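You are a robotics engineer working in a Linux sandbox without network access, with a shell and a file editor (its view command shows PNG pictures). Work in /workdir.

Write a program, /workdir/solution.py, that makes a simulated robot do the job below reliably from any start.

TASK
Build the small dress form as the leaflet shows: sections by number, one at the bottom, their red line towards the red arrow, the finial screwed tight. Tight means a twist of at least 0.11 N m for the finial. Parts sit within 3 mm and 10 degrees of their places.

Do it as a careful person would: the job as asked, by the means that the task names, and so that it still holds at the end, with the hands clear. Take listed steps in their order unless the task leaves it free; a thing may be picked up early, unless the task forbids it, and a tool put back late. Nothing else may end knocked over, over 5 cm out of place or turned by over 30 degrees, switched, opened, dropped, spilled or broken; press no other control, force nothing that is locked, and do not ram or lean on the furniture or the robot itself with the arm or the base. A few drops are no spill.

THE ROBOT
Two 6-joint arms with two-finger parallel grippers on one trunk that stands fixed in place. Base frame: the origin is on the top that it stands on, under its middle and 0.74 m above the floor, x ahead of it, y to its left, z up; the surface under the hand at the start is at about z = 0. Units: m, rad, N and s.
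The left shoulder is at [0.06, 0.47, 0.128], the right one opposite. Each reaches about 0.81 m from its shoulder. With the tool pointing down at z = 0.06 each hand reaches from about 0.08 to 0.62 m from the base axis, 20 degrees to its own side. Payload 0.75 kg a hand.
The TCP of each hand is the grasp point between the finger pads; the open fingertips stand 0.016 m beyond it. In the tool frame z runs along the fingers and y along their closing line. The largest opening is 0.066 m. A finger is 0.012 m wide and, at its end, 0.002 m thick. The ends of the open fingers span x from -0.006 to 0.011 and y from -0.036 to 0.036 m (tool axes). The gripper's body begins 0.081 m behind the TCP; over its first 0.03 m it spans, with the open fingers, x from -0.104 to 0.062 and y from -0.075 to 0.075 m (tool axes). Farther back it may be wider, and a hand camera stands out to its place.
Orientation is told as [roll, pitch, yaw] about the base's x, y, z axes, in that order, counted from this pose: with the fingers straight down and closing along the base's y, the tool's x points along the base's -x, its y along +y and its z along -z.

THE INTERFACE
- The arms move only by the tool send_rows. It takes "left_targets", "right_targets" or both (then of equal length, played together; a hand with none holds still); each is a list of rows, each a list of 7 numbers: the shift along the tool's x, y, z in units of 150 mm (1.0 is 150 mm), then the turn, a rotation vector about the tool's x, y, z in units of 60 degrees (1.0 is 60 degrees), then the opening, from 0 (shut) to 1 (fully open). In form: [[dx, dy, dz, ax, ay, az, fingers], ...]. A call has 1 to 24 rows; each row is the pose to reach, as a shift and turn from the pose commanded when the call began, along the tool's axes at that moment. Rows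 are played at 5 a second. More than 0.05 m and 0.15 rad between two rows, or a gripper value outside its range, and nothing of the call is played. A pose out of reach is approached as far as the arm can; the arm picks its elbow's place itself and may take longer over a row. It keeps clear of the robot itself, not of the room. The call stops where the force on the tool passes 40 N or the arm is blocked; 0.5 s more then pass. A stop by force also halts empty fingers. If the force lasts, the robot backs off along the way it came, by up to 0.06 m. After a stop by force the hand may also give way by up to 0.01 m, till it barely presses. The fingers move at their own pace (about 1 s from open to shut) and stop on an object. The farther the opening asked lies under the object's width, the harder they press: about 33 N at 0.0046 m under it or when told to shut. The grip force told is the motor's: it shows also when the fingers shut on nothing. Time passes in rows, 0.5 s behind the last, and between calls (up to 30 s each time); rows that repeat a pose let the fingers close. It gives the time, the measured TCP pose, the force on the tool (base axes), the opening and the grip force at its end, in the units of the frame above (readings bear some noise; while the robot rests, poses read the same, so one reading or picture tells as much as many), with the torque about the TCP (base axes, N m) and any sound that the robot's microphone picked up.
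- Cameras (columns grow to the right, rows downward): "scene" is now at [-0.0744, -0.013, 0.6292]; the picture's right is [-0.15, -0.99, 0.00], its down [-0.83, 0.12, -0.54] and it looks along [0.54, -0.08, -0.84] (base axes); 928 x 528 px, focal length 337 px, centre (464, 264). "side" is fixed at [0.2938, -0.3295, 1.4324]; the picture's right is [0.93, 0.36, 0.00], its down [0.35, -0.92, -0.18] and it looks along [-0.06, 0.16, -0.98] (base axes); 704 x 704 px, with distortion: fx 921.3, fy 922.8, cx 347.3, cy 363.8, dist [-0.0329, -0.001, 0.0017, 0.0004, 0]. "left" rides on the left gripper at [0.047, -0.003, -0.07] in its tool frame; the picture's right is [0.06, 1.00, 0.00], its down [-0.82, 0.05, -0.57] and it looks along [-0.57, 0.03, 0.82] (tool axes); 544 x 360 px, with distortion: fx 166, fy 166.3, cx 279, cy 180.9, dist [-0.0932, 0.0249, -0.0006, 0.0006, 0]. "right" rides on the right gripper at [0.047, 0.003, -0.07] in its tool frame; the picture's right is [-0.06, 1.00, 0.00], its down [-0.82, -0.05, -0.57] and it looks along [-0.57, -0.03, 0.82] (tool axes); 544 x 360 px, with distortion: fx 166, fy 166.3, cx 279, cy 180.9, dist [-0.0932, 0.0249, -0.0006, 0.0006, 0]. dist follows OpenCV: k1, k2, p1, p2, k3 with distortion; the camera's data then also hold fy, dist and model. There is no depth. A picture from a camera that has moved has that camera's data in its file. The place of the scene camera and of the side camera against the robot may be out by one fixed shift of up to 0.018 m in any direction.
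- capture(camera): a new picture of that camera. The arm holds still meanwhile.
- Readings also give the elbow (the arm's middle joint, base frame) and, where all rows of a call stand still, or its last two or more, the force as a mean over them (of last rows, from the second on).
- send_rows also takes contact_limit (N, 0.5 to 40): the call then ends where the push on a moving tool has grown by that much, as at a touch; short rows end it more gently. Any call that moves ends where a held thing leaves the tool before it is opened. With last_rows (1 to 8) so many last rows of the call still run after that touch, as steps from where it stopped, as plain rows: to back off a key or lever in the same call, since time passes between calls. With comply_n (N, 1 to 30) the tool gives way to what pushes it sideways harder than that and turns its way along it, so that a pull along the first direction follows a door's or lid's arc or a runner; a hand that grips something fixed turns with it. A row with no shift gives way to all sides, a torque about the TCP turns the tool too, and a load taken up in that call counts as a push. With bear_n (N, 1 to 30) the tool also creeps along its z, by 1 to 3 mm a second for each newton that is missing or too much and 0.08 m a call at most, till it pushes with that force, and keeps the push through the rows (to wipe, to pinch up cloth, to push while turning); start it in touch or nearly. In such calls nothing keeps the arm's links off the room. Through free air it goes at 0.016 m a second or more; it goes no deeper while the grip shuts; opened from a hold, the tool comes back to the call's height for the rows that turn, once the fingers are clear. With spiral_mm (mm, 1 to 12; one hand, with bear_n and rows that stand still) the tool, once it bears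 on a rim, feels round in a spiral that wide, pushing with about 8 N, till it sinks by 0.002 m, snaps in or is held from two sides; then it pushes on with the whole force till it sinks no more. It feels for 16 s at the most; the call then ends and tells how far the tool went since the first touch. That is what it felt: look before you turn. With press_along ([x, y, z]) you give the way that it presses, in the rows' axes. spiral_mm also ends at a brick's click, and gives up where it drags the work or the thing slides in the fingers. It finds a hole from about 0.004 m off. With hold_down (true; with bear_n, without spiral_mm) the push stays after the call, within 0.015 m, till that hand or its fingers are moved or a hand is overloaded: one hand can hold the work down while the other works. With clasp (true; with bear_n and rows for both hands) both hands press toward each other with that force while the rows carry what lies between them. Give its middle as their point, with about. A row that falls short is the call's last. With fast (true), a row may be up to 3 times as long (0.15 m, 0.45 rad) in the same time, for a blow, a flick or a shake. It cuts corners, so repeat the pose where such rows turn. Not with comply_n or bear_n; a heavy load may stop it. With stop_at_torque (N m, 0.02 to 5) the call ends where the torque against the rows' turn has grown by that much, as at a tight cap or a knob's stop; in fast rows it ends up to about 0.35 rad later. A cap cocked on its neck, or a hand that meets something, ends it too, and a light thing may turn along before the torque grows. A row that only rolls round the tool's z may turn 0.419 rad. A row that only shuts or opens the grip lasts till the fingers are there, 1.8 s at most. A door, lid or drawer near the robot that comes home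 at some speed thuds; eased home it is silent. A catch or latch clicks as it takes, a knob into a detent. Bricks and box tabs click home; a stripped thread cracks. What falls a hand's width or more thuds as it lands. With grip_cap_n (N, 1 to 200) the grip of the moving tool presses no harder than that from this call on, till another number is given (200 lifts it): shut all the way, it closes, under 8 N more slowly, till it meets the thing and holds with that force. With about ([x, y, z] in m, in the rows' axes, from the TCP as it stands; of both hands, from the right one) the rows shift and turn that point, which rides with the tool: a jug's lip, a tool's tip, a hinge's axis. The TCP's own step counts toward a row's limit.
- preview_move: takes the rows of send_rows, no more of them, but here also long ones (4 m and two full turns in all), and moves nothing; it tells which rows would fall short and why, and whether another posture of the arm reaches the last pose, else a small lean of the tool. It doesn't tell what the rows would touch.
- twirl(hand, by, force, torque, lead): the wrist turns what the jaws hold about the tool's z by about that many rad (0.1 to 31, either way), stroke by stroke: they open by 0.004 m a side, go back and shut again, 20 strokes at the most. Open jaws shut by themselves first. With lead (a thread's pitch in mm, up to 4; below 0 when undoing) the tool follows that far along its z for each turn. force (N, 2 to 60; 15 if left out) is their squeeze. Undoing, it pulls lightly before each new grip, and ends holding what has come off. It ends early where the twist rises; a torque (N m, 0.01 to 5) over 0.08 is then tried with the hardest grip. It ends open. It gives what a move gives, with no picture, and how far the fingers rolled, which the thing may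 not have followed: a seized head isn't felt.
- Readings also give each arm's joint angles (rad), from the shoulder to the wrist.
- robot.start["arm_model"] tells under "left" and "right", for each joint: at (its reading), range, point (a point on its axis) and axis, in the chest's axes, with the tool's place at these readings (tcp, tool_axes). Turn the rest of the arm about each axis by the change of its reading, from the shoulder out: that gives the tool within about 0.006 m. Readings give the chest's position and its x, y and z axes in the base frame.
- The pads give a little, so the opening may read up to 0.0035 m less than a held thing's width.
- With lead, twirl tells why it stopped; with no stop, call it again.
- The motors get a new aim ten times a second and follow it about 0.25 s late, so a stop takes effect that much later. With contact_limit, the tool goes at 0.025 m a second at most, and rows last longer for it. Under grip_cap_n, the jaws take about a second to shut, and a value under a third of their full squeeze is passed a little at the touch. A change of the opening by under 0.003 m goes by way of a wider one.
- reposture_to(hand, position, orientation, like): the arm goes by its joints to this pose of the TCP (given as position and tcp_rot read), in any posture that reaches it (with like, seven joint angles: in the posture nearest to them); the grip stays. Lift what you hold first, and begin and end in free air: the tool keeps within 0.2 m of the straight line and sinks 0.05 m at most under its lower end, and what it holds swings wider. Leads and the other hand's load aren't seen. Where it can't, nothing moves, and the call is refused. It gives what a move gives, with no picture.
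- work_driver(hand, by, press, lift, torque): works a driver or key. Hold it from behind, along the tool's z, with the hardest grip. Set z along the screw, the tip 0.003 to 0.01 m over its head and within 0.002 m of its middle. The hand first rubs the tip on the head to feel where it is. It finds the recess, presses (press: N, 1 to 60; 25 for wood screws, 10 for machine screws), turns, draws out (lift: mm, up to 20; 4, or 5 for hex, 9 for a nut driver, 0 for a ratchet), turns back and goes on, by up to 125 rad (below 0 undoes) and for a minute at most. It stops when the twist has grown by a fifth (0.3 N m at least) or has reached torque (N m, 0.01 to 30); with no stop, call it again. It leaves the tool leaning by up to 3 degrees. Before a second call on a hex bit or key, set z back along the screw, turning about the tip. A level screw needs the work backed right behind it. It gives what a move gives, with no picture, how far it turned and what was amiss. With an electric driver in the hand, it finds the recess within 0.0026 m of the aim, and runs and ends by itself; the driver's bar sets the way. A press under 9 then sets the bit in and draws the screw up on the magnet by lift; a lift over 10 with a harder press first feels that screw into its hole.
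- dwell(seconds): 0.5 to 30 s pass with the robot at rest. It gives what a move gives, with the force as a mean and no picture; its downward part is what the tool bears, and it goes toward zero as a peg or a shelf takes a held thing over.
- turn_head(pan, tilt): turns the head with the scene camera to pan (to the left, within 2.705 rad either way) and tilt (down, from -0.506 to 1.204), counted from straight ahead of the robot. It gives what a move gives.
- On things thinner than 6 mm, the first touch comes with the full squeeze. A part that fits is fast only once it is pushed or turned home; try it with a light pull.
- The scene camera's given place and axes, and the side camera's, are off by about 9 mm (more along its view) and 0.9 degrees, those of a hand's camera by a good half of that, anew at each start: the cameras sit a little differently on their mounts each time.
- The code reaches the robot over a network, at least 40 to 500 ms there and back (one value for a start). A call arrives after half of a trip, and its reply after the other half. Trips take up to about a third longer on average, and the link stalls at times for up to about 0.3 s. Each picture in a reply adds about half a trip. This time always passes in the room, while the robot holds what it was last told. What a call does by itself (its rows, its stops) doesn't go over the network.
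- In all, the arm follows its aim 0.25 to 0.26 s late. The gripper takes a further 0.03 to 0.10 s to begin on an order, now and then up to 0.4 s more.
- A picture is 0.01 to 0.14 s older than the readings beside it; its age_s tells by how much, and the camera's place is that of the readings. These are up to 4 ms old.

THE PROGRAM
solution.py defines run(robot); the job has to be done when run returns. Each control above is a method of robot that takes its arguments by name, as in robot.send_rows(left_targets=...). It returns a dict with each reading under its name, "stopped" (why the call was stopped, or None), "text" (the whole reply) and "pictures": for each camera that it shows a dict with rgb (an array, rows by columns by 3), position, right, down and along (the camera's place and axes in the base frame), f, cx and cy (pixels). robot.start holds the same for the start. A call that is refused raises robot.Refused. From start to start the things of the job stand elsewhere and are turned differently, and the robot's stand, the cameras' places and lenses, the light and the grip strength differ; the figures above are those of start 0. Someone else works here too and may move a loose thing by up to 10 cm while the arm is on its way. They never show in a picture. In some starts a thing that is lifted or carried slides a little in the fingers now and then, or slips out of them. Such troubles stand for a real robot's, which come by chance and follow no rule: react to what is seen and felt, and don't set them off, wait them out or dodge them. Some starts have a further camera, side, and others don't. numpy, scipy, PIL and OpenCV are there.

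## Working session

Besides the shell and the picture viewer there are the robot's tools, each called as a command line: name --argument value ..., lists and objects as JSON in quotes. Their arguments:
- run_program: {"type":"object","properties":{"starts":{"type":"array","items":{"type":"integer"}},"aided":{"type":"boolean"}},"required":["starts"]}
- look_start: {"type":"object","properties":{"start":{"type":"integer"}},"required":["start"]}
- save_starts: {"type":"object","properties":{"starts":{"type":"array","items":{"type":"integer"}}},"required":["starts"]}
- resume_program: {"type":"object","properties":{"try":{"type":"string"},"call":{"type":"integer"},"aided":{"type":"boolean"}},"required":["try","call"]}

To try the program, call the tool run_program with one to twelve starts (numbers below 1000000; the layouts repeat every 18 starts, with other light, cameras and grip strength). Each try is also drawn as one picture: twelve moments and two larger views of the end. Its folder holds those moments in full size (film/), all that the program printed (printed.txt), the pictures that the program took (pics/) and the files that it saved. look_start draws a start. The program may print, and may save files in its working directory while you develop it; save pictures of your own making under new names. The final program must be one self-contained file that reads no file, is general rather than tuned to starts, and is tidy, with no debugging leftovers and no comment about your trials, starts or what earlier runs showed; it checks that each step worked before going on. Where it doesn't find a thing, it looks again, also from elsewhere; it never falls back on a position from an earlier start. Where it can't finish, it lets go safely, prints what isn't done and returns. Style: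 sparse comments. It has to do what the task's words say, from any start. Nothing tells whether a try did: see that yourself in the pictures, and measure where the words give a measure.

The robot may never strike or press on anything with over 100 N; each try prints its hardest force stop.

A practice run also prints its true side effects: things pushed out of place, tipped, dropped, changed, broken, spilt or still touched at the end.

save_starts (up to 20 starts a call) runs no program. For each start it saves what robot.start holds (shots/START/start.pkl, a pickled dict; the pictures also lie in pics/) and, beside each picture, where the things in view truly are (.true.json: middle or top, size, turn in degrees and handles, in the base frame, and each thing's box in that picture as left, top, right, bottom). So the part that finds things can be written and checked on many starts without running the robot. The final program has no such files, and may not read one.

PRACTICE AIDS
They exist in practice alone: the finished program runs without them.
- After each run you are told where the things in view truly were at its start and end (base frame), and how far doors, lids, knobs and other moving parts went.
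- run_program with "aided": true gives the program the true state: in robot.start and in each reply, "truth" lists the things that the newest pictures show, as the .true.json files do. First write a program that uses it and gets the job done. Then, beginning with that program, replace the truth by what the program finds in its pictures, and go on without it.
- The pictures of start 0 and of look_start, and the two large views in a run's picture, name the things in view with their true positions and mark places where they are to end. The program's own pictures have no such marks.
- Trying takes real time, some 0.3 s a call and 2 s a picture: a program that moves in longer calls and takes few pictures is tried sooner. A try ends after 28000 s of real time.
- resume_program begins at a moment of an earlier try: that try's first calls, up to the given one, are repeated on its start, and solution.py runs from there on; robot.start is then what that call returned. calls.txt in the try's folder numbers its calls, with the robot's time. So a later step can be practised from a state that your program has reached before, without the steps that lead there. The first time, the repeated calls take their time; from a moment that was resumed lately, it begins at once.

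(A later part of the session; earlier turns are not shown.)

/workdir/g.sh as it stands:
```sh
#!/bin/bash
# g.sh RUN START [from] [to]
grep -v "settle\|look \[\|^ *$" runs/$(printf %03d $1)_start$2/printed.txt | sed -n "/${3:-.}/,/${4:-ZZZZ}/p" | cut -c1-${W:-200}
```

```bash
cd /workdir && cat src/bench.py && cat src/x10.py
```

```text
def raised(pose, rise):
    return pose + Z * rise


def apart(a, b):
    """How far two poses differ, a radian counting as 6 cm."""
    return norm((a - b) * np.repeat([1, 0.06], 3))


def alike(part, pose, before):
    """The pose of a part; a round one is turned about its axis to lie as near as it can to an earlier pose."""
    normal = np.cross(before.R[:, 2], pose.R[:, 2])
    swing = rot(unit(normal) * np.arctan2(norm(normal), before.R[:, 2] @ pose.R[:, 2]))
    return pose if part.digit else Pose(pose.p, swing @ before.R)


class Bench:
    """What stands where, and how the arms get about in it."""

    def __init__(self, robot):
        self.robot = robot
        self.parts = kit()
        self.pole, self.finial = self.parts[0], self.parts[-1]
        self.arms, self.built, self.strays = [], [], []
        self.leaflet = slope([BOARD[0] + 0.03, -0.35, 0], [BOARD[0] + 0.03, 0.35, 0])
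        self.base = self.head = self.pan = self.socket = self.holder = None

    def seat(self, part):
        """Where a part belongs."""
        below = self.parts[1:self.parts.index(part)]
        return raised(self.socket, part.height / 2 + (-SOCKET if part is self.pole else sum(p.height for p in below)))

    def posts(self, without=()):
        found = [post(self.base.p - 0.1 * X, self.base.p - 0.04 * X, 0.05, 0.5), *self.leaflet]
        if self.socket:
            mouth = self.socket.p
            found += [post(mouth, mouth, 0.068, mouth[2] - 0.02), post(mouth, mouth, 0.022, mouth[2])]
        if self.holder:
            found.append(post(self.holder.p, self.holder.p, 0.022, MAT + HOLDER))
        found += [footprint(part, part.pose) for part in self.parts if part.pose and part not in without]
        return found + self.strays

    def route(self, arm, pose):
        others = [post(other.shoulder, other.pose.p, 0.08, 0.7) for other in self.arms if other is not arm]
        return route(arm, pose, self.posts() + others)

    def go(self, arm, pose, **options):
        arm.sweep(self.route(arm, pose), **options)

    def park(self, but=None):
        for arm in self.arms:
            if arm is not but and not arm.parked:
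                self.go(arm, arm.home, rest=0)

    def scene(self, pan=0.0):
        turned, self.pan = pan != self.pan, pan
        if turned:
            self.robot.turn_head(pan=pan, tilt=1.1)
        view = View(self.robot.capture(camera='scene')['pictures']['scene'])
        self.base = self.base or find_board(view)
        if self.base:
            view.pose = (self.head or self.base) @ view.told
            fit = fit_board(view) if turned or not self.head else fit_grid(view)
            if fit:
                view.pose, self.head = fit[0], fit[0] @ view.told.inv
        keep_view('scene', view)  #D
        return view

    def find_fixtures(self):
        for pan in 0.0, 0.7, -0.7:
            view = self.scene(pan)
            if self.head:
                self.socket, self.holder = find_foot(view) or self.socket, find_holder(view) or self.holder
            if self.holder:
                self.pole.pose, self.pole.views = raised(self.holder, POLE / 2), [view]
            if self.socket and self.holder:
                return view

    def begin(self):
        if not self.arms:
            self.find_fixtures()
            if not self.head:
                raise Trouble('the board is not to be seen')
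            self.arms = [Arm(self.robot, name, self.base) for name in ('left', 'right')]
            for arm in self.arms:
                arm.look(self.robot.start['pictures'][arm.name])
        self.park()
        view = self.find_fixtures()
        if not view:
            raise Trouble('the foot or the pole is not to be seen')
        edge = find_leaflet(view, 185) or find_leaflet(view, 170) or find_leaflet(view, 155)
        if edge:
            self.leaflet = slope(*edge)
        note('socket', fp(self.socket), 'holder', fp(self.holder), 'leaflet', edge and [fmt(e) for e in edge])  #D
        self.survey(view)
        for arm in self.arms[::-1]:
            self.park(but=arm)
            self.calibrate(arm)

    def calibrate(self, arm):
        for x, y, z, heading, lean in ((-0.03, 0.32, 0.13, -70, 0), (-0.05, 0.3, 0.13, 90, 0), (-0.03, 0.3, 0.13, 180, 0),
                                       (-0.07, 0.2, 0.12, 90, 45), (-0.07, 0.03, 0.12, 90, 45), (-0.06, 0.03, 0.28, 90, 48)):
            pose = tool([x, y * arm.side, z], -arm.side * heading * DEG, lean * DEG)
            if passable(arm, [pose], self.posts()) > 0.02:
                self.go(arm, pose)
                arm.look(unsure=True)

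    def watch_foot(self, view):
        """Follows the foot, and what is built on it, if it has shifted."""
        sights = [(view, lambda eye: foot_edges(eye, bare=False))]
        quality, pose = fit_edges(sights, self.socket, [0.003, 0.003, 0, 0, 0, 0.05])
        if quality < 0.5:
            quality, pose = fit_edges(sights, find_foot(view) or pose, [0.003, 0.003, 0, 0, 0, 0.05])
        if quality > 0.5 and apart(pose, self.socket) > 0.0015:
            note('FOOT MOVED %.2f' % quality, fmt(pose - self.socket), fp(pose), ft('foot'))  #D
            for part in self.built:
                part.pose = pose @ self.socket.inv @ part.pose
            self.socket = pose

    def survey(self, view):
        """Finds the loose parts that are not, or no longer, where they were thought to be."""
        fixed = self.built + [arm.load for arm in self.arms]
        strays, self.strays = self.strays, []
        if self.pole not in fixed and not self.pole.pose:
            self.find_pole(view)
        loose = [part for part in self.parts[1:] if part not in fixed]
        overall = view.pose.p[2] > 0.45
        unsure = [part for part in loose if not part.pose or overall and refit([view], part, part.pose, 0.002)[0] < 0.42]
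        loads = [footprint(arm.load, arm.held) for arm in self.arms if arm.load]
        for part, (quality, pose) in find_parts(view, unsure, self.posts(unsure) + loads).items():
            note('survey', part.name, '%.2f' % quality, fe(part, pose))  #D
            if quality > (0.45 if part.digit else 0.5):
                part.found_at(pose)
                part.views = [view]
                strays = [stray for stray in strays if norm(stray[:2] - pose.p[:2]) > part.reach + 0.03]
        self.strays = find_strays(view, self.posts()) if overall and all(arm.parked for arm in self.arms) else strays
        if self.strays: note('strays', len(self.strays), fmt(self.strays[0][:2]), [p.name for p in loose if not p.pose])  #D

    def find_pole(self, view):
        quality, _ = fit_edges([(view, pole_edges(0.06, POLE))], self.holder, [0.002, 0.002, 0, 0.02, 0.02, 0])
        note('pole in holder? %.2f' % quality, ft('pole'))  #D
        self.pole.pose = raised(self.holder, POLE / 2) if quality > 0.4 else find_lying_pole(view, self.posts())
        self.pole.views = [view]

    def lookouts(self):
        """Views from ever more places."""
        self.park()
        for pan in 0.0, 0.7, -0.7:
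            yield self.scene(pan)
        for arm in self.arms:
            for x, y in (0.06, 0.5), (0.08, 0.32), (0.06, 0.14), (-0.15, 0.14), (-0.08, 0.34):
                pose = tool([x, y * arm.side, 0.16], -arm.side * 90 * DEG, -10 * DEG)
                if passable(arm, [pose], self.posts()) > 0.02:
                    self.go(arm, pose)
                    yield arm.look()
            yield self.scene()
            self.park()

    def search(self, part):
        for view in self.lookouts():
            self.survey(view)
            if part.pose:
                return
        part.mirages = []
        raise Trouble(f'the {part.name} is not to be found')

    def inspect(self, arm, part):
        """Has a close look at a part; its pose is None if it is not there."""
        view, before = arm.look(), part.pose
        LOG['views'][-1]['what'] = ('inspect', part.name)  #D
        part.views = part.views[:1] + part.views[1:][-1:] + [view]
        if part is self.pole:
            return self.inspect_pole(part.views)
        if not view.fitted:
            arm.steer_by(view, part)
        joint, pose = match(part.views, part, part.mark(before))
        quality, close = refit([view], part, pose or before, 0.002)
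        note('inspect', part.name, '%.2f %.2f' % (joint, quality), fe(part, pose), 'own', fe(part, close))  #D
        if pose and quality > 0.35 and norm(close.p - pose.p) < 0.004:
            part.found_at(pose)
            part.pose = alike(part, part.pose, before)
        else:
            part.pose = None
            part.mirages.append(before.p)

    def inspect_pole(self, views):
        if self.pole.pose.tilt < 0.8:
            _, self.holder = fit_edges([(view, holder_edges) for view in views], self.holder, [0.002, 0.002, 0, 0, 0, 0])
            self.pole.pose = raised(self.holder, POLE / 2)
        else:
            LOG['q'] = []  #D
            quality, pose = match_pole(views, self.pole.pose)
            note('inspect pole', np.round(LOG['q'], 2), fe(self.pole, pose))  #D
            self.pole.pose = pose if quality > 0.3 else None

    def view_form(self):
        """Views of the form from a hand's camera and from the scene camera."""
        views = []
        arm = min(self.arms, key=lambda arm: norm(arm.pose.p - self.socket.p))
        pose = tool(self.socket.p + [0, 0.08 * arm.side, 0.24], -arm.side * 90 * DEG, 36 * DEG)
        if passable(arm, [pose], self.posts()) > 0.01:
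            self.go(arm, pose)
            views.append(arm.look())
        self.park()
        views.append(self.scene())
        self.watch_foot(views[-1])
        return views

    def seated(self, part):
        """Looks whether a part is in its place, the finial anywhere on its thread, and keeps the books on it."""
        play = THREAD / 2 * (part is self.finial)
        views, seat = self.view_form(), raised(self.seat(part), play)
        LOG['views'][-1]['what'] = LOG['views'][-2]['what'] = ('placed', part.name)  #D
        if part is self.pole:
            quality, pose = fit_edges([(view, pole_edges(0.04, POLE)) for view in views], raised(self.socket, -SOCKET),
                                      [0, 0, 0, 0.02, 0.02, 0])
            pose = pose @ Pose(Z * POLE / 2)
        else:
            quality, pose = fit_edges([(view, part.outline) for view in views], seat, [0.002, 0.002, 0.003, 0, 0, 0.1])
        pose = alike(part, pose, seat)
        miss = pose - seat
        note('PLACED', part.name, '%.2f' % quality, fmt(miss), 'true', fe(part, seat, -1), 'pole', ft('pole'))  #D
        there = quality > (0.24 if part.digit else 0.31) and abs(miss[2]) < 0.005 + play and abs(miss[5]) < 12 * DEG
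        self.built = self.parts[:self.parts.index(part) + there]
        part.pose, self.pole.views = pose if there else None, views
        self.survey(views[-1])
        return there
ONCE = {}
def fault(job, where, arm, part):
    f = ONCE.pop(part.name, None)
    if f: f(job, arm, part)
def drop_pole(job, arm, part):
    arm.line(arm.pose + np.r_[RNG.uniform(-0.012, 0.012, 2), -0.03, RNG.uniform(-0.08, 0.08, 2), 0])
    arm.grip(OPEN); job.back_off(arm); arm.grip(0)
    raise Trouble('FAULT dropped')
def lay_pole(job, arm, part):
    raise Trouble('FAULT lay')
def flip(job, arm, part):
    spot = max(itertools.islice(job.free_spots(arm, part, job.socket.R), 300), key=lambda s: distance(s.p[None], job.posts()).min())
    for h in RNG.permutation(12) * 30:
        P = tool(spot.p + 0.05 * Z, h * DEG, -(112 - (180 - arm.in_hand.tilt / DEG)) * DEG)
        for up in (0, 0.02, 0.04):
            if passable(arm, [raised(P, up)], job.posts()) > 0.01: break
        else: continue
        job.go(arm, raised(P, up)); break
    job.let_go(arm, None); arm.line(raised(arm.pose, 0.03))
def trial(robot):
    global RNG
    job = Job(Spy(robot)); job.persist(job.begin)
    seed = int(abs(robot.start['left_position'][0]) * 1e4); RNG = np.random.default_rng(seed)
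    mode = seed % 3; note('MODE', mode)
    if mode < 2: ONCE['pole'] = [drop_pole, lay_pole][mode]
    else:
        s = RNG.uniform(0.02, 0.038); job.pole.hold[2] += s
        def slide(job, arm, part):
            part.hold[2] -= s; arm.line(raised(arm.pose, -s)); arm.in_hand = arm.in_hand @ Pose(Z * s); note('FAULT slide', s)
        ONCE['pole'] = slide
    try: job.persist(job.advance); note('RESULT pole', ft('pole'))
    except Trouble as t: note('RESULT pole', t); return
    for part in job.parts[8], job.parts[RNG.integers(2, 8)], job.finial:
        try:
            arm = job.persist(lambda: job.fetch(part))
            if part.digit: flip(job, arm, part)
            else:
                arm.in_hand = arm.in_hand @ Pose(R=DOWN)
                job.set_down(arm, job.resting_spot(arm, part, arm.in_hand.inv))
                def wrong(arm, part):
                    before = part.pose; Job.inspect(job, arm, part); part.pose = alike(part, part.pose @ Pose(R=DOWN), before)
                action, arm, hand, spot = next(job.plans(part))
                job.go(arm, raised(part.pose @ hand, 0.05)); wrong(arm, part); action(arm, part, hand, spot)
            job.park(); job.scene()
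            note('FLIPPED', part.name, ft(TN[part.name]))
            part.may_be_upturned = True
            arm = job.persist(lambda: job.fetch(part))
            arm.look(); note('RESULT', part.name, fe(part, arm.held))
            job.free_hand(arm)
        except Trouble as t:
            note('RESULT', part.name, t); job.recover()
def run(robot):
    import traceback
    try: trial(robot)
    except Exception: traceback.print_exc(file=__import__('sys').stdout)
    finally: dump(); print(' ' * 2500 + '.')
```

```bash
cd /workdir && W=220 ./g.sh 42 110 30 96; echo; W=220 ./g.sh 42 103 30 60; echo;  W=220 ./g.sh 42 106 30 76; echo; W=220 ./g.sh 42 107 109 140
```

```text
  62   165s v23 plan pole [78.2 305.8 19.4] yaw 19.1 tilt 88.5 left lean 54 pick None
  64   168s v24 inspect pole [0.34 0.34] <-9.0 -5.6 5.2 t92/90>
  65   168s v24 plan pole [74.0 318.4 19.2] yaw -160.9 tilt 91.9 left lean 54 pick None
  68   179s v25 inspect pole [0.34 0.34] <-1.8 -26.0 6.6 t88/90>
  69   179s v25 plan pole [81.2 298.0 20.6] yaw 19.1 tilt 87.7 left lean 54 pick None
  72   188s v26 inspect pole [0.35 0.34] <-5.7 -14.4 4.4 t88/90>
  73   188s v26 plan pole [77.3 309.6 18.4] yaw 19.2 tilt 88.0 left lean 54 pick None
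  75   191s v27 inspect pole [0.35 0.34] <-5.9 -13.9 4.4 t88/90>
  78   198s v27 gripped 9.2 [-1.1 0.6 2.7] <4.4 -10.1 4.5 t88/90>
  82   205s v29 in hand 0.58 [0.1 -4.7 -7.9 | 2.2 -0.0 -0.0] err <0.5 -1.0 2.3 t3/177> gap 9.2
  85   214s v31 in hand 0.61 [0.1 -0.4 1.0 | 0.3 0.2 -0.0] err <0.3 -0.2 4.3 t0/180> gap 9.2
  87   227s v31 left probe [0.1 0.5 -10.1 | -0.0 0.2 0.2] at [-49.8 10.9 105.4] lag [-0.1 -1.5 6.5 | -0.7 -0.2 -0.1] F [ 0.9 -1.5  3.6] T [ 0.    0.09 -0.28] gap 9.2
  88   229s v31 left push [1.5 -1.8 -20.1 | -0.8 0.1 0.2] at [-48.6 9.5 95.3] lag [2.4 -2.9 14.0 | -1.3 -0.4 0.2] F [-2.   3.3 10.3] T [ 0.21 -0.12  0.16] gap 9.2
  94   239s v33 PLACED pole 0.53 [0.8 -0.2 -0.0 | 0.1 0.4 -0.0] true <0.2 -0.1 -0.5 t0/180> pole (true [-50.0 0.0 143.0] yaw -90 tilt 180)
  94   239s v33 RESULT pole (true [-50.0 0.0 143.0] yaw -90 tilt 180)
  95   239s v33 plan section 7 [-129.9 -133.7 19.9] yaw 166.7 tilt 0.1 right lean 42 pick None
  97   245s v34 inspect section 7 0.58 0.54 <1.0 -0.4 -0.2 y-1 t0/0> own <1.0 -0.5 -0.3 y-1 t1/0>
 101   252s v34 gripped 49.5 [-0.3 -0.9 0.6] <1.3 0.6 -0.2 y-1 t1/0>
 108   270s v35 FLIPPED section 7 (true [-101.0 -170.0 20.0] yaw 122 tilt 180)
 109   270s v36 survey section 7 0.68 <0.5 0.7 0.0 y1 t180/180>
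 110   270s v36 plan section 7 [-100.1 -169.0 20.0] yaw 122.6 tilt 179.9 right lean 124 pick [-90.0 -180.0 52.5] yaw 110.0 tilt 68.0
 113   280s v37 inspect section 7 0.60 0.51 <0.5 0.4 0.1 y0 t180/180> own <0.8 -0.1 -0.2 y0 t180/180>
 117   288s v37 gripped 47.3 [-2.4 0.0 -1.1] <0.5 0.4 0.1 y1 t180/180>
 122   300s v38 set down [0.1 0.3 -0.4 | -0.1 -0.2 -0.2] <0.6 0.5 0.1 y-2 t68/67>
 126   308s v39 survey section 7 0.65 <0.5 -0.3 -0.1 y-1 t0/0>
 127   308s v39 plan section 7 [-105.0 -145.4 19.9] yaw 112.9 tilt 0.2 right lean 42 pick None
 130   315s v40 inspect section 7 0.59 0.56 <-0.1 0.1 -0.0 y-0 t0/0> own <-0.2 0.1 -0.1 y-0 t0/0>
 134   323s v40 gripped 49.5 [-0.5 0.6 0.5] <0.4 -0.1 0.0 y0 t0/0>
 136   325s v41 RESULT section 7 <0.1 -0.3 0.2 y-0 t1/1>
 139   326s v43 in hand 0.26 [-0.2 0.3 0.3 | -0.0 0.7 -0.2] err <-0.1 0.4 0.0 y-0 t1/1> gap 49.5
 143   341s v44 set down [0.9 0.8 0.9 | 0.6 -0.4 0.2] <1.4 1.8 0.9 y-0 t1/0>
 146   344s v44 plan section 3 [12.3 -132.7 19.9] yaw -58.2 tilt 0.3 right lean 56 pick None
 148   346s v45 inspect section 3 0.66 0.62 <-0.6 0.5 0.2 y0 t0/0> own <-0.8 0.9 -0.1 y-0 t0/0>
 151   352s v45 gripped 48.8 [-0.7 -0.7 -2.0] <-0.2 0.2 0.2 y-0 t0/0>
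 159   374s v46 FLIPPED section 3 (true [82.0 -70.0 20.0] yaw -122 tilt 180)
 160   374s v47 survey section 3 0.65 <-0.0 -0.3 -0.0 y2 t180/180>
 161   374s v47 plan section 3 [82.1 -70.4 20.0] yaw -120.4 tilt 179.9 right lean 124 pick [0.0 -180.0 49.3] yaw 150.0 tilt 68.0
 163   383s v48 inspect section 3 0.60 0.56 <0.1 0.1 -0.1 y1 t180/180> own <0.2 0.3 -0.3 y1 t180/180>
 166   389s v48 gripped 48.3 [1.8 -0.2 -0.1] <-0.1 0.2 -0.1 y1 t180/180>
 168   390s v49 survey finial 0.47 <-6.1 205.8 0.5 t90/91>
 168   390s v49 survey spacer 0.39 <70.7 -118.5 -14.1 t90/0>
 171   407s v49 set down [2.0 -0.2 -1.4 | -0.2 -0.3 0.1] <-0.1 0.6 -1.2 y-2 t68/68>
 175   414s v50 survey section 3 0.67 <0.8 0.6 -0.3 y-0 t0/0>
 176   414s v50 plan section 3 [-27.1 -160.3 19.7] yaw 146.6 tilt 0.5 right lean 0 pick [0.0 -120.0 20.0] yaw -49.8 tilt 0.0
 178   420s v51 inspect section 3 0.63 0.60 <0.8 0.6 -0.3 y-0 t0/0> own <0.7 0.6 -0.4 y-0 t0/0>
 181   426s v51 gripped 48.5 [0.1 0.5 -0.6] <0.5 0.2 -0.2 y0 t1/0>
 183   427s v52 survey spacer 0.34 <-458.2 789.4 -14.1 t90/0>
 186   439s v52 set down [0.2 0.7 -0.0 | -0.0 0.0 0.0] <0.3 -0.2 -0.0 y-1 t0/0>
 189   442s v52 plan section 3 [0.0 -120.0 20.0] yaw -49.8 tilt 0.0 right lean 56 pick None
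 191   446s v53 inspect section 3 0.61 0.61 <-0.0 -0.1 -0.4 y-0 t0/0> own <0.1 -0.1 -0.4 y-1 t0/0>
 194   451s v53 gripped 48.8 [-0.5 0.1 -0.3] <0.1 -0.1 -0.4 y-0 t0/0>
 196   453s v54 RESULT section 3 <-0.0 0.3 -0.3 y-0 t0/0>
 287   630s v72 RESULT finial <1.1 -0.5 0.3 t0/0>
 290   632s v74 in hand 0.58 [-0.5 0.6 -0.5 | 0.8 0.7 -0.0] err <0.3 -0.2 -0.6 t1/0> gap 25.5
 293   640s v75 set down [0.9 -0.5 0.2 | -0.0 -0.4 -0.4] <-0.1 0.5 0.2 t0/1>
                                                                                                                                                                                                                            


  53   140s v21 survey spacer 0.30 <-304.4 1044.0 -14.2 t90/0>
  53   140s v21 strays 2 [14.4 188.3] []
  55   145s v22 pole in holder? 0.18 (true [40.0 158.0 47.0] yaw 0 tilt 96)
  55   145s v22 strays 1 [28.9 188.3] []
  57   149s v23 pole in holder? 0.07 (true [40.0 158.0 47.0] yaw 0 tilt 96)
  57   149s v23 strays 1 [28.9 188.3] []
  59   152s v24 pole in holder? 0.13 (true [40.0 158.0 47.0] yaw 0 tilt 96)
  59   152s v24 strays 1 [28.9 188.3] []
  60   152s v24 plan pole [64.6 106.6 16.2] yaw -41.2 tilt 90.5 left lean 90 pick [-90.0 120.0 14.0] yaw 18.9 tilt 90.0
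  62   161s v25 inspect pole [0.32 0.31] <26.1 -50.9 -29.8 t90/96>
  65   169s v25 gripped 0.0 [1.6 -3.8 -1.3] <23.4 -62.0 -30.9 t90/96>
Trying again: the grip on the pole failed.
  65   169s v25 TROUBLE (true [45.0 173.0 48.0] yaw 0 tilt 96)
  74   188s v27 PLACED pole 0.21 [1.0 -2.0 -0.0 | 0.9 0.5 -0.0] true <89.1 211.2 -129.5 t0/90> pole (true [39.0 211.3 14.0] yaw -123 tilt 90)
  74   188s v27 pole in holder? 0.26 (true [39.0 211.3 14.0] yaw -123 tilt 90)
  74   188s v27 survey finial 0.78 <3.0 0.4 0.0 t0/0>
  74   188s v27 CHECKPOINT pole
  74   188s v27 RESULT pole no hand can get at the pole
                                                                                                                                                                                                                            

 109   316s v33 RESULT section 7 <0.8 -0.2 0.1 y0 t1/0>
 112   319s v35 in hand 0.23 [-0.1 0.8 -0.0 | 1.3 0.4 -0.3] err <-0.1 0.6 -0.4 y0 t1/0> gap 49.5
 116   337s v36 set down [0.8 1.2 0.5 | 0.5 0.1 -0.5] <0.3 0.2 0.5 y0 t0/1>
 119   341s v36 plan section 5 [-122.7 -293.7 20.1] yaw -50.8 tilt 0.0 right lean 0 pick [0.0 -120.0 20.0] yaw -90.1 tilt 0.0
 121   346s v37 inspect section 5 0.66 0.67 <0.8 0.4 0.0 y-0 t0/0> own <0.9 0.5 0.0 y-1 t0/0>
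 124   354s v37 gripped 54.3 [0.9 -0.1 -0.9] <0.7 0.3 0.0 y-0 t0/0>
 128   364s v38 set down [1.1 0.8 -0.2 | 0.1 0.1 -0.1] <0.5 -0.2 -0.2 y-0 t0/0>
 131   367s v38 plan section 5 [0.0 -120.0 20.0] yaw -90.1 tilt 0.0 right lean 42 pick None
 133   372s v39 inspect section 5 0.65 0.65 <0.3 -0.4 -0.0 y0 t0/0> own <0.3 -0.2 -0.0 y0 t0/0>
 136   379s v39 gripped 55.2 [1.5 0.1 1.1] <0.4 -0.3 0.0 y0 t0/0>
 137   381s v39 route shortfall 0.015 0.03411175524189726 0.012923827117722646
 137   381s v39 RESULT section 5 there is no free way for the right arm
 140   386s v41 in hand 0.52 [-0.2 0.1 0.2 | -0.0 0.3 0.9] err <-0.0 0.0 -0.8 y1 t0/0> gap 55.2
```

```bash
cd /workdir && cat g.sh; W=220 ./g.sh 42 103 | tail -25; cat src/see.py
```

```text
#!/bin/bash
# g.sh RUN START [from] [to]
grep -v "settle\|look \[\|^ *$" runs/$(printf %03d $1)_start$2/printed.txt | sed -n "/${3:-.}/,/${4:-ZZZZ}/p" | cut -c1-${W:-200}
   5    10s v4 survey finial 0.80 <-0.7 1.3 0.0 t0/0>
   5    10s v4 survey spacer 0.77 <-0.1 0.3 0.0 t0/0>
   5    10s v4 survey section 6 0.63 <0.7 -0.3 0.0 y0 t0/0>
   5    10s v4 survey neck piece 0.73 <0.2 0.3 -0.1 t0/0>
   5    10s v4 survey section 1 0.63 <0.3 -0.0 0.0 y1 t0/0>
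   5    10s v4 survey section 7 0.62 <1.0 -0.8 -0.0 y-1 t0/0>
   5    10s v4 survey section 2 0.61 <0.7 0.2 -0.0 y0 t0/0>
   5    10s v4 survey section 3 0.60 <-0.1 0.3 -0.1 y-1 t0/0>
   5    10s v4 survey section 5 0.60 <-0.1 0.3 -0.0 y-0 t0/0>
   5    10s v4 survey section 4 0.56 <0.6 0.2 0.0 y0 t0/0>
  32    96s v16 MODE 1
  32    96s v16 CHECKPOINT pole
  33    96s v16 plan pole [70.4 160.9 132.5] yaw 0.0 tilt 0.0 left lean 54 pick None
  38   106s v17 gripped 9.1 [-1.5 0.7 -0.3] <0.6 0.9 -0.5 t0/0>
Trying again: FAULT lay.
  39   108s v17 TROUBLE (true [66.0 160.0 212.0] yaw -90 tilt 0)
  42   110s v19 in hand 0.57 [-0.4 -0.1 -1.9 | 0.5 -0.2 0.0] err <0.9 0.1 -2.3 t1/0> gap 9.1
  46   134s v20 set down [-0.2 0.5 3.1 | 0.3 -0.2 0.0] <1.8 1.5 -1.9 t90/90>
  50   143s v20 CHECKPOINT pole
  51   143s v20 plan pole [-60.0 120.0 14.0] yaw -100.0 tilt 90.0 left lean 54 pick None
  54   151s v21 inspect pole [0.65 0.65] <13.4 -2.5 1.7 t89/90>
  55   151s v21 plan pole [-48.6 116.5 15.7] yaw -100.4 tilt 89.3 left lean 54 pick None
  57   153s v22 inspect pole [0.64 0.64] <25.4 -4.7 1.9 t91/90>
  57   153s v22 RESULT pole no hand can get at the pole
                                                                                                                                                                                                                            
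def sample(image, pixels):
    pixels = np.asarray(pixels, np.float32)
    values = cv2.remap(image, pixels.reshape(-1, pixels.shape[-2], 2), None, cv2.INTER_CUBIC)
    return np.maximum(values, 0).reshape(pixels.shape[:-1] + image.shape[2:])


def contrast(a, b):
    """From 0 to 1, how much two colours differ."""
    change = np.log((a + 40) / (b + 40))
    size = norm(2.5 * change - 1.5 * change.mean(-1, keepdims=True))
    return size / (size + 0.3)


def likeness(view, colours):
    """How much the colours are like the wood, the cloth and the brown of the parts, allowing for over-exposure."""
    r, g, b = np.moveaxis(np.log(colours + 8), -1, 0)
    clipped = ramp(colours / view.gains, 238, 250)
    r = r + clipped[..., 0] * np.maximum(g + 0.6 * (g - b) - r, 0)
    red, warm = colours[..., 0], r - b
    return np.array([ramp(warm + 0.3 * clipped[..., 1], 0.42, 0.56) * ramp(red, 60, 100) * ramp(r - g, 0.5, 0.36),
                     ramp(warm, 0.37, 0.3) * ramp(r - g, -0.1, -0.03) * ramp(warm + red / 1200, 0.1, 0.18),
                     np.maximum(ramp(warm, 0.2, 0.45) * ramp(red, 110, 80), ramp(warm - 1.55 * (g - b), 0.04, 0.08))])


def evidence(view, pose, outline, reach, count):
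    """How much an edge of the right kind shows at shifts of up to reach metres across each point of an outline."""
    points, tangents, kinds = outline(pose.inv(view.pose.p))
    pixels = view.project(pose(points))
    across = unit(view.project(pose(points + 1e-4 * tangents)) - pixels)[:, ::-1] * [1, -1]
    zoom = view.focal[0] / np.median(norm(pose(points) - view.pose.p))
    shifts = np.linspace(-reach, reach, count) * zoom
    deep = max(1.7, 0.0025 * zoom)
    far_in, near_in, on, near_out, far_out = [sample(view.rgb, pixels[:, None] + across[:, None] * (shifts + k)[:, None])
                                              for k in (-deep, -0.9, 0, 0.9, deep)]
    table = contrast(near_in, near_out)
    for kind in set(kinds):
        mine = kinds == kind
        inside, outside = far_in[mine], far_out[mine]
        if kind <= BROWN:
            table[mine] *= (0.25 + 0.75 * likeness(view, inside)[kind]) * (1 - 0.6 * likeness(view, outside)[kind])
        elif kind == HOLE:
            table[mine] *= near_in[mine, :, 0] < near_out[mine, :, 0]
        elif kind == INK:
            darker = np.log((np.sqrt(inside * outside)[..., 0] + 20) / (on[mine, :, 0] + 20))
            table[mine] = darker / (np.abs(darker) + 0.25)
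    return table * (np.minimum(far_in, far_out).sum(-1) > 0), points, across / (shifts[1] - shifts[0])


def fit_edges(sights, pose, spread, scopes=(1.0, 0.4)):
    """Moves a model till its edges lie on those of the pictures; gives how well it fits, and the pose.

    A sight is a view and the function that gives the model's outline.
    """
    random = np.random.default_rng(0)
    first, spread = pose, np.array(spread, float)
    for scope in scopes:
        tables, slopes = [], []
        for view, outline in sights:
            table, points, across = evidence(view, pose, outline, scope * (0.004 + 2.5 * max(*spread[:3], 0.002)), 101)
            shifted = np.array([view.project((pose + step / 100)(points)) for step in np.diag(spread)])
            slopes.append(100 * dot(shifted - view.project(pose(points)), across))
            tables.append(table)
        table, slope = np.vstack(tables), np.hstack(slopes)
        table[:, [0, -1]] = 0
        moved = (pose - first) / np.maximum(spread, 1e-3)
        middle, cover = np.zeros(6), np.eye(6) * scope ** 2
        for _ in range(16):
            steps = random.multivariate_normal(middle, cover, 400)
            fits = table[np.arange(len(table)), np.clip(steps @ slope + 50.5, 0, 100).astype(int)].mean(1)
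            fits -= 0.002 * norm(steps + moved) ** 2
            elite = steps[np.argsort(-fits)[:24]]
            middle, cover = elite.mean(0), 0.2 * cover + 0.8 * (elite - middle).T @ (elite - middle) / len(elite)
        pose = pose + middle * spread
    return fits.max(), pose


def best(fits):
    return max(fits, key=lambda fit: fit[0], default=(0, None))


def rough_fit(sights, pose, reach):
    return np.mean([evidence(view, pose, outline, reach, 5)[0].max(1).mean() for view, outline in sights])


def either_way(sights, middle, reach, origin=Pose()):
    """The best rough poses of a lying thing along its own axis, one for each way round."""
    return [max((middle @ Pose(Z * slide, turn) @ origin for slide in np.arange(-reach, reach, 0.002)),
                key=lambda pose: rough_fit(sights, pose, 0.001)) for turn in (np.eye(3), DOWN)]


def fit_held(sights, pose, spread, pad, step):
    """As fit_edges, for a thing between the finger pads, where it may have slid, or swung about the closing line."""
    slides = np.linspace(-0.012, 0.012, 5)
    poses = [pad @ Pose([x, 0, z], rot(Y * swing * DEG)) @ pad.inv @ pose
             for swing in range(-60, 61, step) for x in slides for z in slides]
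    poses.sort(key=lambda other: -rough_fit(sights, other, 0.003))
    kept = fit_edges(sights, pose, spread)
    slipped = best(fit_edges(sights, other, spread) for other in poses[:4])
    return slipped if slipped[0] > kept[0] + 0.02 else kept


def fit_held_pole(own, scene, pose, pad):
    """As fit_held, for the pole, which may have slid a long way down."""
    sights = [(own, pole_edges(0, 0.045)), (scene, pole_edges(0.003, 0.045)), (scene, pole_edges(0.08, POLE))]
    quality, end = fit_held(sights, pose @ POLE_END, [0.002, 0.004, 0.004, 0.02, 0.02, 0], pad, 2)
    whole = [(scene, pole_edges(0.003, POLE, 120))]
    slide = max(np.arange(0, 0.06, 0.002), key=lambda down: rough_fit(whole, end @ Pose(-Z * down), 0.001))
    return quality, end @ Pose(Z * (POLE / 2 - slide * (slide > 0.005)))


def level_grid(level):
    return np.stack(np.meshgrid(np.arange(-0.4, 0.4, 0.002), np.arange(-0.7, 0.7, 0.002), [level]), -1)[:, :, 0]


def peaks(view, level, strength):
    """The places on a level where a function of the picture, seen from above in steps of 2 mm, is strongest."""
    places = level_grid(level)
    value = strength(sample(view.rgb, view.project(places)))
    found = (value == ndimage.maximum_filter(value, 21)) & (value > 0.3)
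    found &= norm(places - view.pose.p) < 3 * view.pose.p[2] + 0.1
    middles = []
    for row, column in np.argwhere(found)[np.argsort(-value[found])]:
        near = np.s_[max(row - 16, 0):row + 17, max(column - 16, 0):column + 17]
        labels = ndimage.label(value[near] > 0.7 * value[row, column])[0]
        middles.append(places[near][labels == labels[min(row, 16), min(column, 16)]].mean(0))
    return middles


def find_fixture(view, outline, turn, poses):
    """The best of some rough upright poses of an outline, fitted, or None."""
    poses = sorted(poses, key=lambda pose: -rough_fit([(view, outline)], pose, 0.003))
    quality, pose = best(fit_edges([(view, outline)], pose, [0.004, 0.004, 0, 0, 0, turn]) for pose in poses[:4])
    return pose if quality > 0.33 else None


def find_foot(view):
    def arrow(colours):
        red, green = colours[..., 0], colours[..., 1]
        return blur(ramp(red / (green + 8), 1.45, 1.85) * (red > 120), 2) * blur(green < 135, 8)
    return find_fixture(view, foot_edges, 0.1, [upright(spot, yaw * DEG) @ Pose([0, 0.035, 0.022])
                                                for spot in peaks(view, MAT + FOOT - 0.022, arrow)[:4]
                                                for yaw in range(0, 360, 10)])


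def find_holder(view):
    def block(colours):
        wood = likeness(view, colours)[WOOD]
        return 2 * (blur(wood, 4) - blur(wood, 12))
    return find_fixture(view, holder_edges, 0, [upright(spot + [x, y, -HOLDER / 2])
                                                for spot in peaks(view, MAT + HOLDER / 2, block) if floor(spot)
                                                for x in np.linspace(-0.012, 0.012, 5) for y in (-0.005, 0, 0.005)])


def match_pole(views, pose):
    """The best fit of the pole, lying either way round along the line of a pose, as (quality, pose)."""
    sights, spread = [(view, pole_edges(0, POLE, 200)) for view in views], [0.003] * 3 + [0.02] * 3
    middle = fit_edges(sights, pose @ POLE_END, spread)[1] @ POLE_END.inv
    fits = [fit_edges(sights, end, spread) for end in either_way(sights, middle, 0.05, POLE_END)]
    LOG['q'] += [f[0] for f in fits]  #D
    quality, end = best(fits)
    return quality, end @ POLE_END.inv


def find_lying_pole(view, taken):
    """The pose of the best long, thin, grey thing that a picture shows beside some known obstacles, or None."""
    places = level_grid(MAT + 0.007)
    grey = np.uint8(np.ptp(np.log(sample(view.rgb, view.project(places)) + 8), axis=-1) < 0.15)
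    thin, wide = [cv2.morphologyEx(grey, cv2.MORPH_OPEN, np.ones((size, size), np.uint8)) for size in (3, 11)]
    labels, count = ndimage.label(thin > cv2.dilate(wide, np.ones((7, 7), np.uint8)))
    fits = []
    LOG['q'] = []  #D
    for k in range(1, count + 1):
        middle, size, angle = cv2.minAreaRect(np.float32(places[labels == k, :2]))
        lying = upright([*middle, MAT + 0.007], (angle + 90 * (size[0] < size[1])) * DEG) @ Pose(R=LYING)
        if 0.1 < max(size) < 0.27 and 0.007 < min(size) < 0.025 and distance(lying.p, taken) > 0:
            fits.append(match_pole([view], lying))
    quality, pose = best(fits)
    return pose if quality > 0.4 else None


def find_leaflet(view, brightness):
    """The ends of the leaflet's lower edge, or None."""
    white = (blur(view.raw, 1) > np.minimum(brightness / view.gains, 248)).all(2).astype(np.uint8)
    labels, count = ndimage.label(cv2.morphologyEx(white, cv2.MORPH_CLOSE, np.ones((9, 9), np.uint8)))
    sizes = np.bincount(labels.ravel(), white.ravel())
    if sizes.max() < 3000:
        return None
    places = view.on_level(np.argwhere(labels == sizes.argmax())[:, ::-1], 0)
    outward = max(rot(np.outer(np.arange(-15, 16) * DEG, Z))[:, :, 0],
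                  key=lambda way: np.sum(places @ way < (places @ way).min() + 0.01))
    edge = places[places @ outward < (places @ outward).min() + 0.015]
    ends = edge[[edge[:, 1].argmin(), edge[:, 1].argmax()]] - 0.01 * outward
    return list(ends) if 0.4 < norm(ends[1] - ends[0]) < 0.47 else None


def spots(view, part):
    """Places, on a level through the part, where a picture may show a part of its sort."""
    def holed(colours):
        red = colours[..., 0] + 10
        dark = 1 - blur(red, 1.6) / cv2.morphologyEx(red, cv2.MORPH_CLOSE, np.ones((11, 11)))
        return 2.5 * dark * blur(likeness(view, colours)[WOOD if part.digit else CLOTH] * (red > 110), 4)

    def lump(colours):
        like = likeness(view, colours)[part.side] * ramp(colours[..., 0] / (colours[..., 1] + 8), 2.1, 1.7)
        return np.maximum(2 * (blur(like, 4) - blur(like, 12)), 2 * holed(colours) * (part.side == CLOTH))
    return peaks(view, 0.031, holed) if part.digit else peaks(view, 0.02, lump)


def rests(part, axes, eye, spot):
    """The ways in which a part seen at a spot may rest: on the board, on the table, or across the edge."""
    points = part.mesh.reshape(-1, 3) @ axes.T
    depth = -points[:, 2].min()
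    axis = np.argmax(np.abs(spot[:2]) - BOARD)
    out = np.eye(3)[axis] * np.sign(spot[axis])
    extent = (points[points[:, 2] < 0.002 - depth] @ out).max()
    slope = MAT / max(extent + max(spot @ out - BOARD[axis], 0.004), 0.015)
    for height, tilt, least, most in ((MAT, 0, -1, 0.005), (0, 0, extent - 0.005, 1),
                                      (slope * extent, np.arctan(slope), -0.005, extent + 0.003)):
        rest = Pose(Z * (height + depth), rot(np.cross(Z, out) * tilt) @ axes)
        rest += eye + (spot - eye) * (part.mark(rest) - eye)[2] / (spot - eye)[2] - part.mark(rest)
        if least < rest.p @ out - BOARD[axis] < most:
            yield rest


def refit(views, part, pose, doubt):
    """The fit of a resting part near a pose; odd ways of resting count a little less."""
    askew = abs(wrap(pose.tilt, np.pi / 2)) > 3 * DEG
    spread = [doubt, doubt] + ([0.0015, 0.07, 0.07] if askew else [0.0004, 0.008, 0.008]) + [doubt * 40]
    quality, pose = fit_edges([(view, part.outline) for view in views], pose, spread)
    return quality - 0.015 * askew - 0.015 * (pose.tilt > 0.8) - 0.02 * (pose.tilt > 2.4), pose


def match(views, part, spot):
    """The best fit of a part at a spot of the first view, as (quality, pose)."""
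    if part.digit:
        turns = rot(np.outer(np.arange(0, 360, 15) * DEG, Z))
    else:
        turns = [np.eye(3), *rot(np.outer(np.arange(0, 180 if part.bore else 360, 30) * DEG, Z)) @ LYING]
    if part.may_be_upturned and not part.bore:
        turns = [*turns, *(axes @ DOWN for axes in turns if axes[2, 2] > 0.5)]
    sights = [(view, part.outline) for view in views]
    rough = [(rough_fit(sights, rest, 0.002), rest) for axes in turns for rest in rests(part, axes, views[0].pose.p, spot)]
    poses = [pose for quality, pose in sorted(rough, key=lambda fit: -fit[0]) if quality > 0.21]
    chosen = [pose for pose in poses if pose.tilt < 0.8][:3] + [pose for pose in poses if pose.tilt > 0.8][:5]
    quality, pose = best(refit(views, part, pose, 0.004) for pose in chosen)
    others = either_way(sights, pose, 0.018) if pose and 0.8 < pose.tilt < 2.4 else []
    return best([(quality, pose), *(refit(views, part, other, 0.003) for other in others)])


def find_parts(view, parts, taken):
    """Those of the parts that a picture shows beside some known obstacles, as {part: (quality, pose)}."""
    places, fits, found = {}, [], {}
    for part in parts:
        sort = bool(part.digit), part.side
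        if sort not in places:
            places[sort] = [spot for spot in spots(view, part)
                            if distance(np.linspace(spot - 0.004 * Z, view.pose.p, 80)[:40], taken).min() > -0.003][:24]
        fits += [(*match([view], part, spot), part) for spot in places[sort]
                 if sum(norm(spot - mirage) < 0.03 for mirage in part.mirages) < 2]
    LOG['fits'] = [(q, p.p, p.R, part.name) for q, p, part in fits if p]  #D
    for quality, pose, part in sorted(fits, key=lambda fit: -fit[0] - 0.1 * bool(fit[2].digit)):
        if quality > 0.3 and part not in found and all(
                norm(pose.p - other.p) > 0.45 * (part.width + rival.width) for rival, (_, other) in found.items()):
            found[part] = quality, pose
    return found


def find_strays(view, taken):
    """Obstacles for whatever covers the mat besides the known ones."""
    places = np.array(list(itertools.product(np.linspace(-0.13, 0.13, 19), np.linspace(-0.42, 0.42, 59), [MAT])))
    places = places[sample(blur(1 - view.green, 2), view.project(places)) > 0.9]
    sight = np.linspace(places, view.pose.p, 160)[:80]
    return [post(place, place, 0.01, 0.035) for place in places[distance(sight, taken).min(0) > 0.005]]
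```

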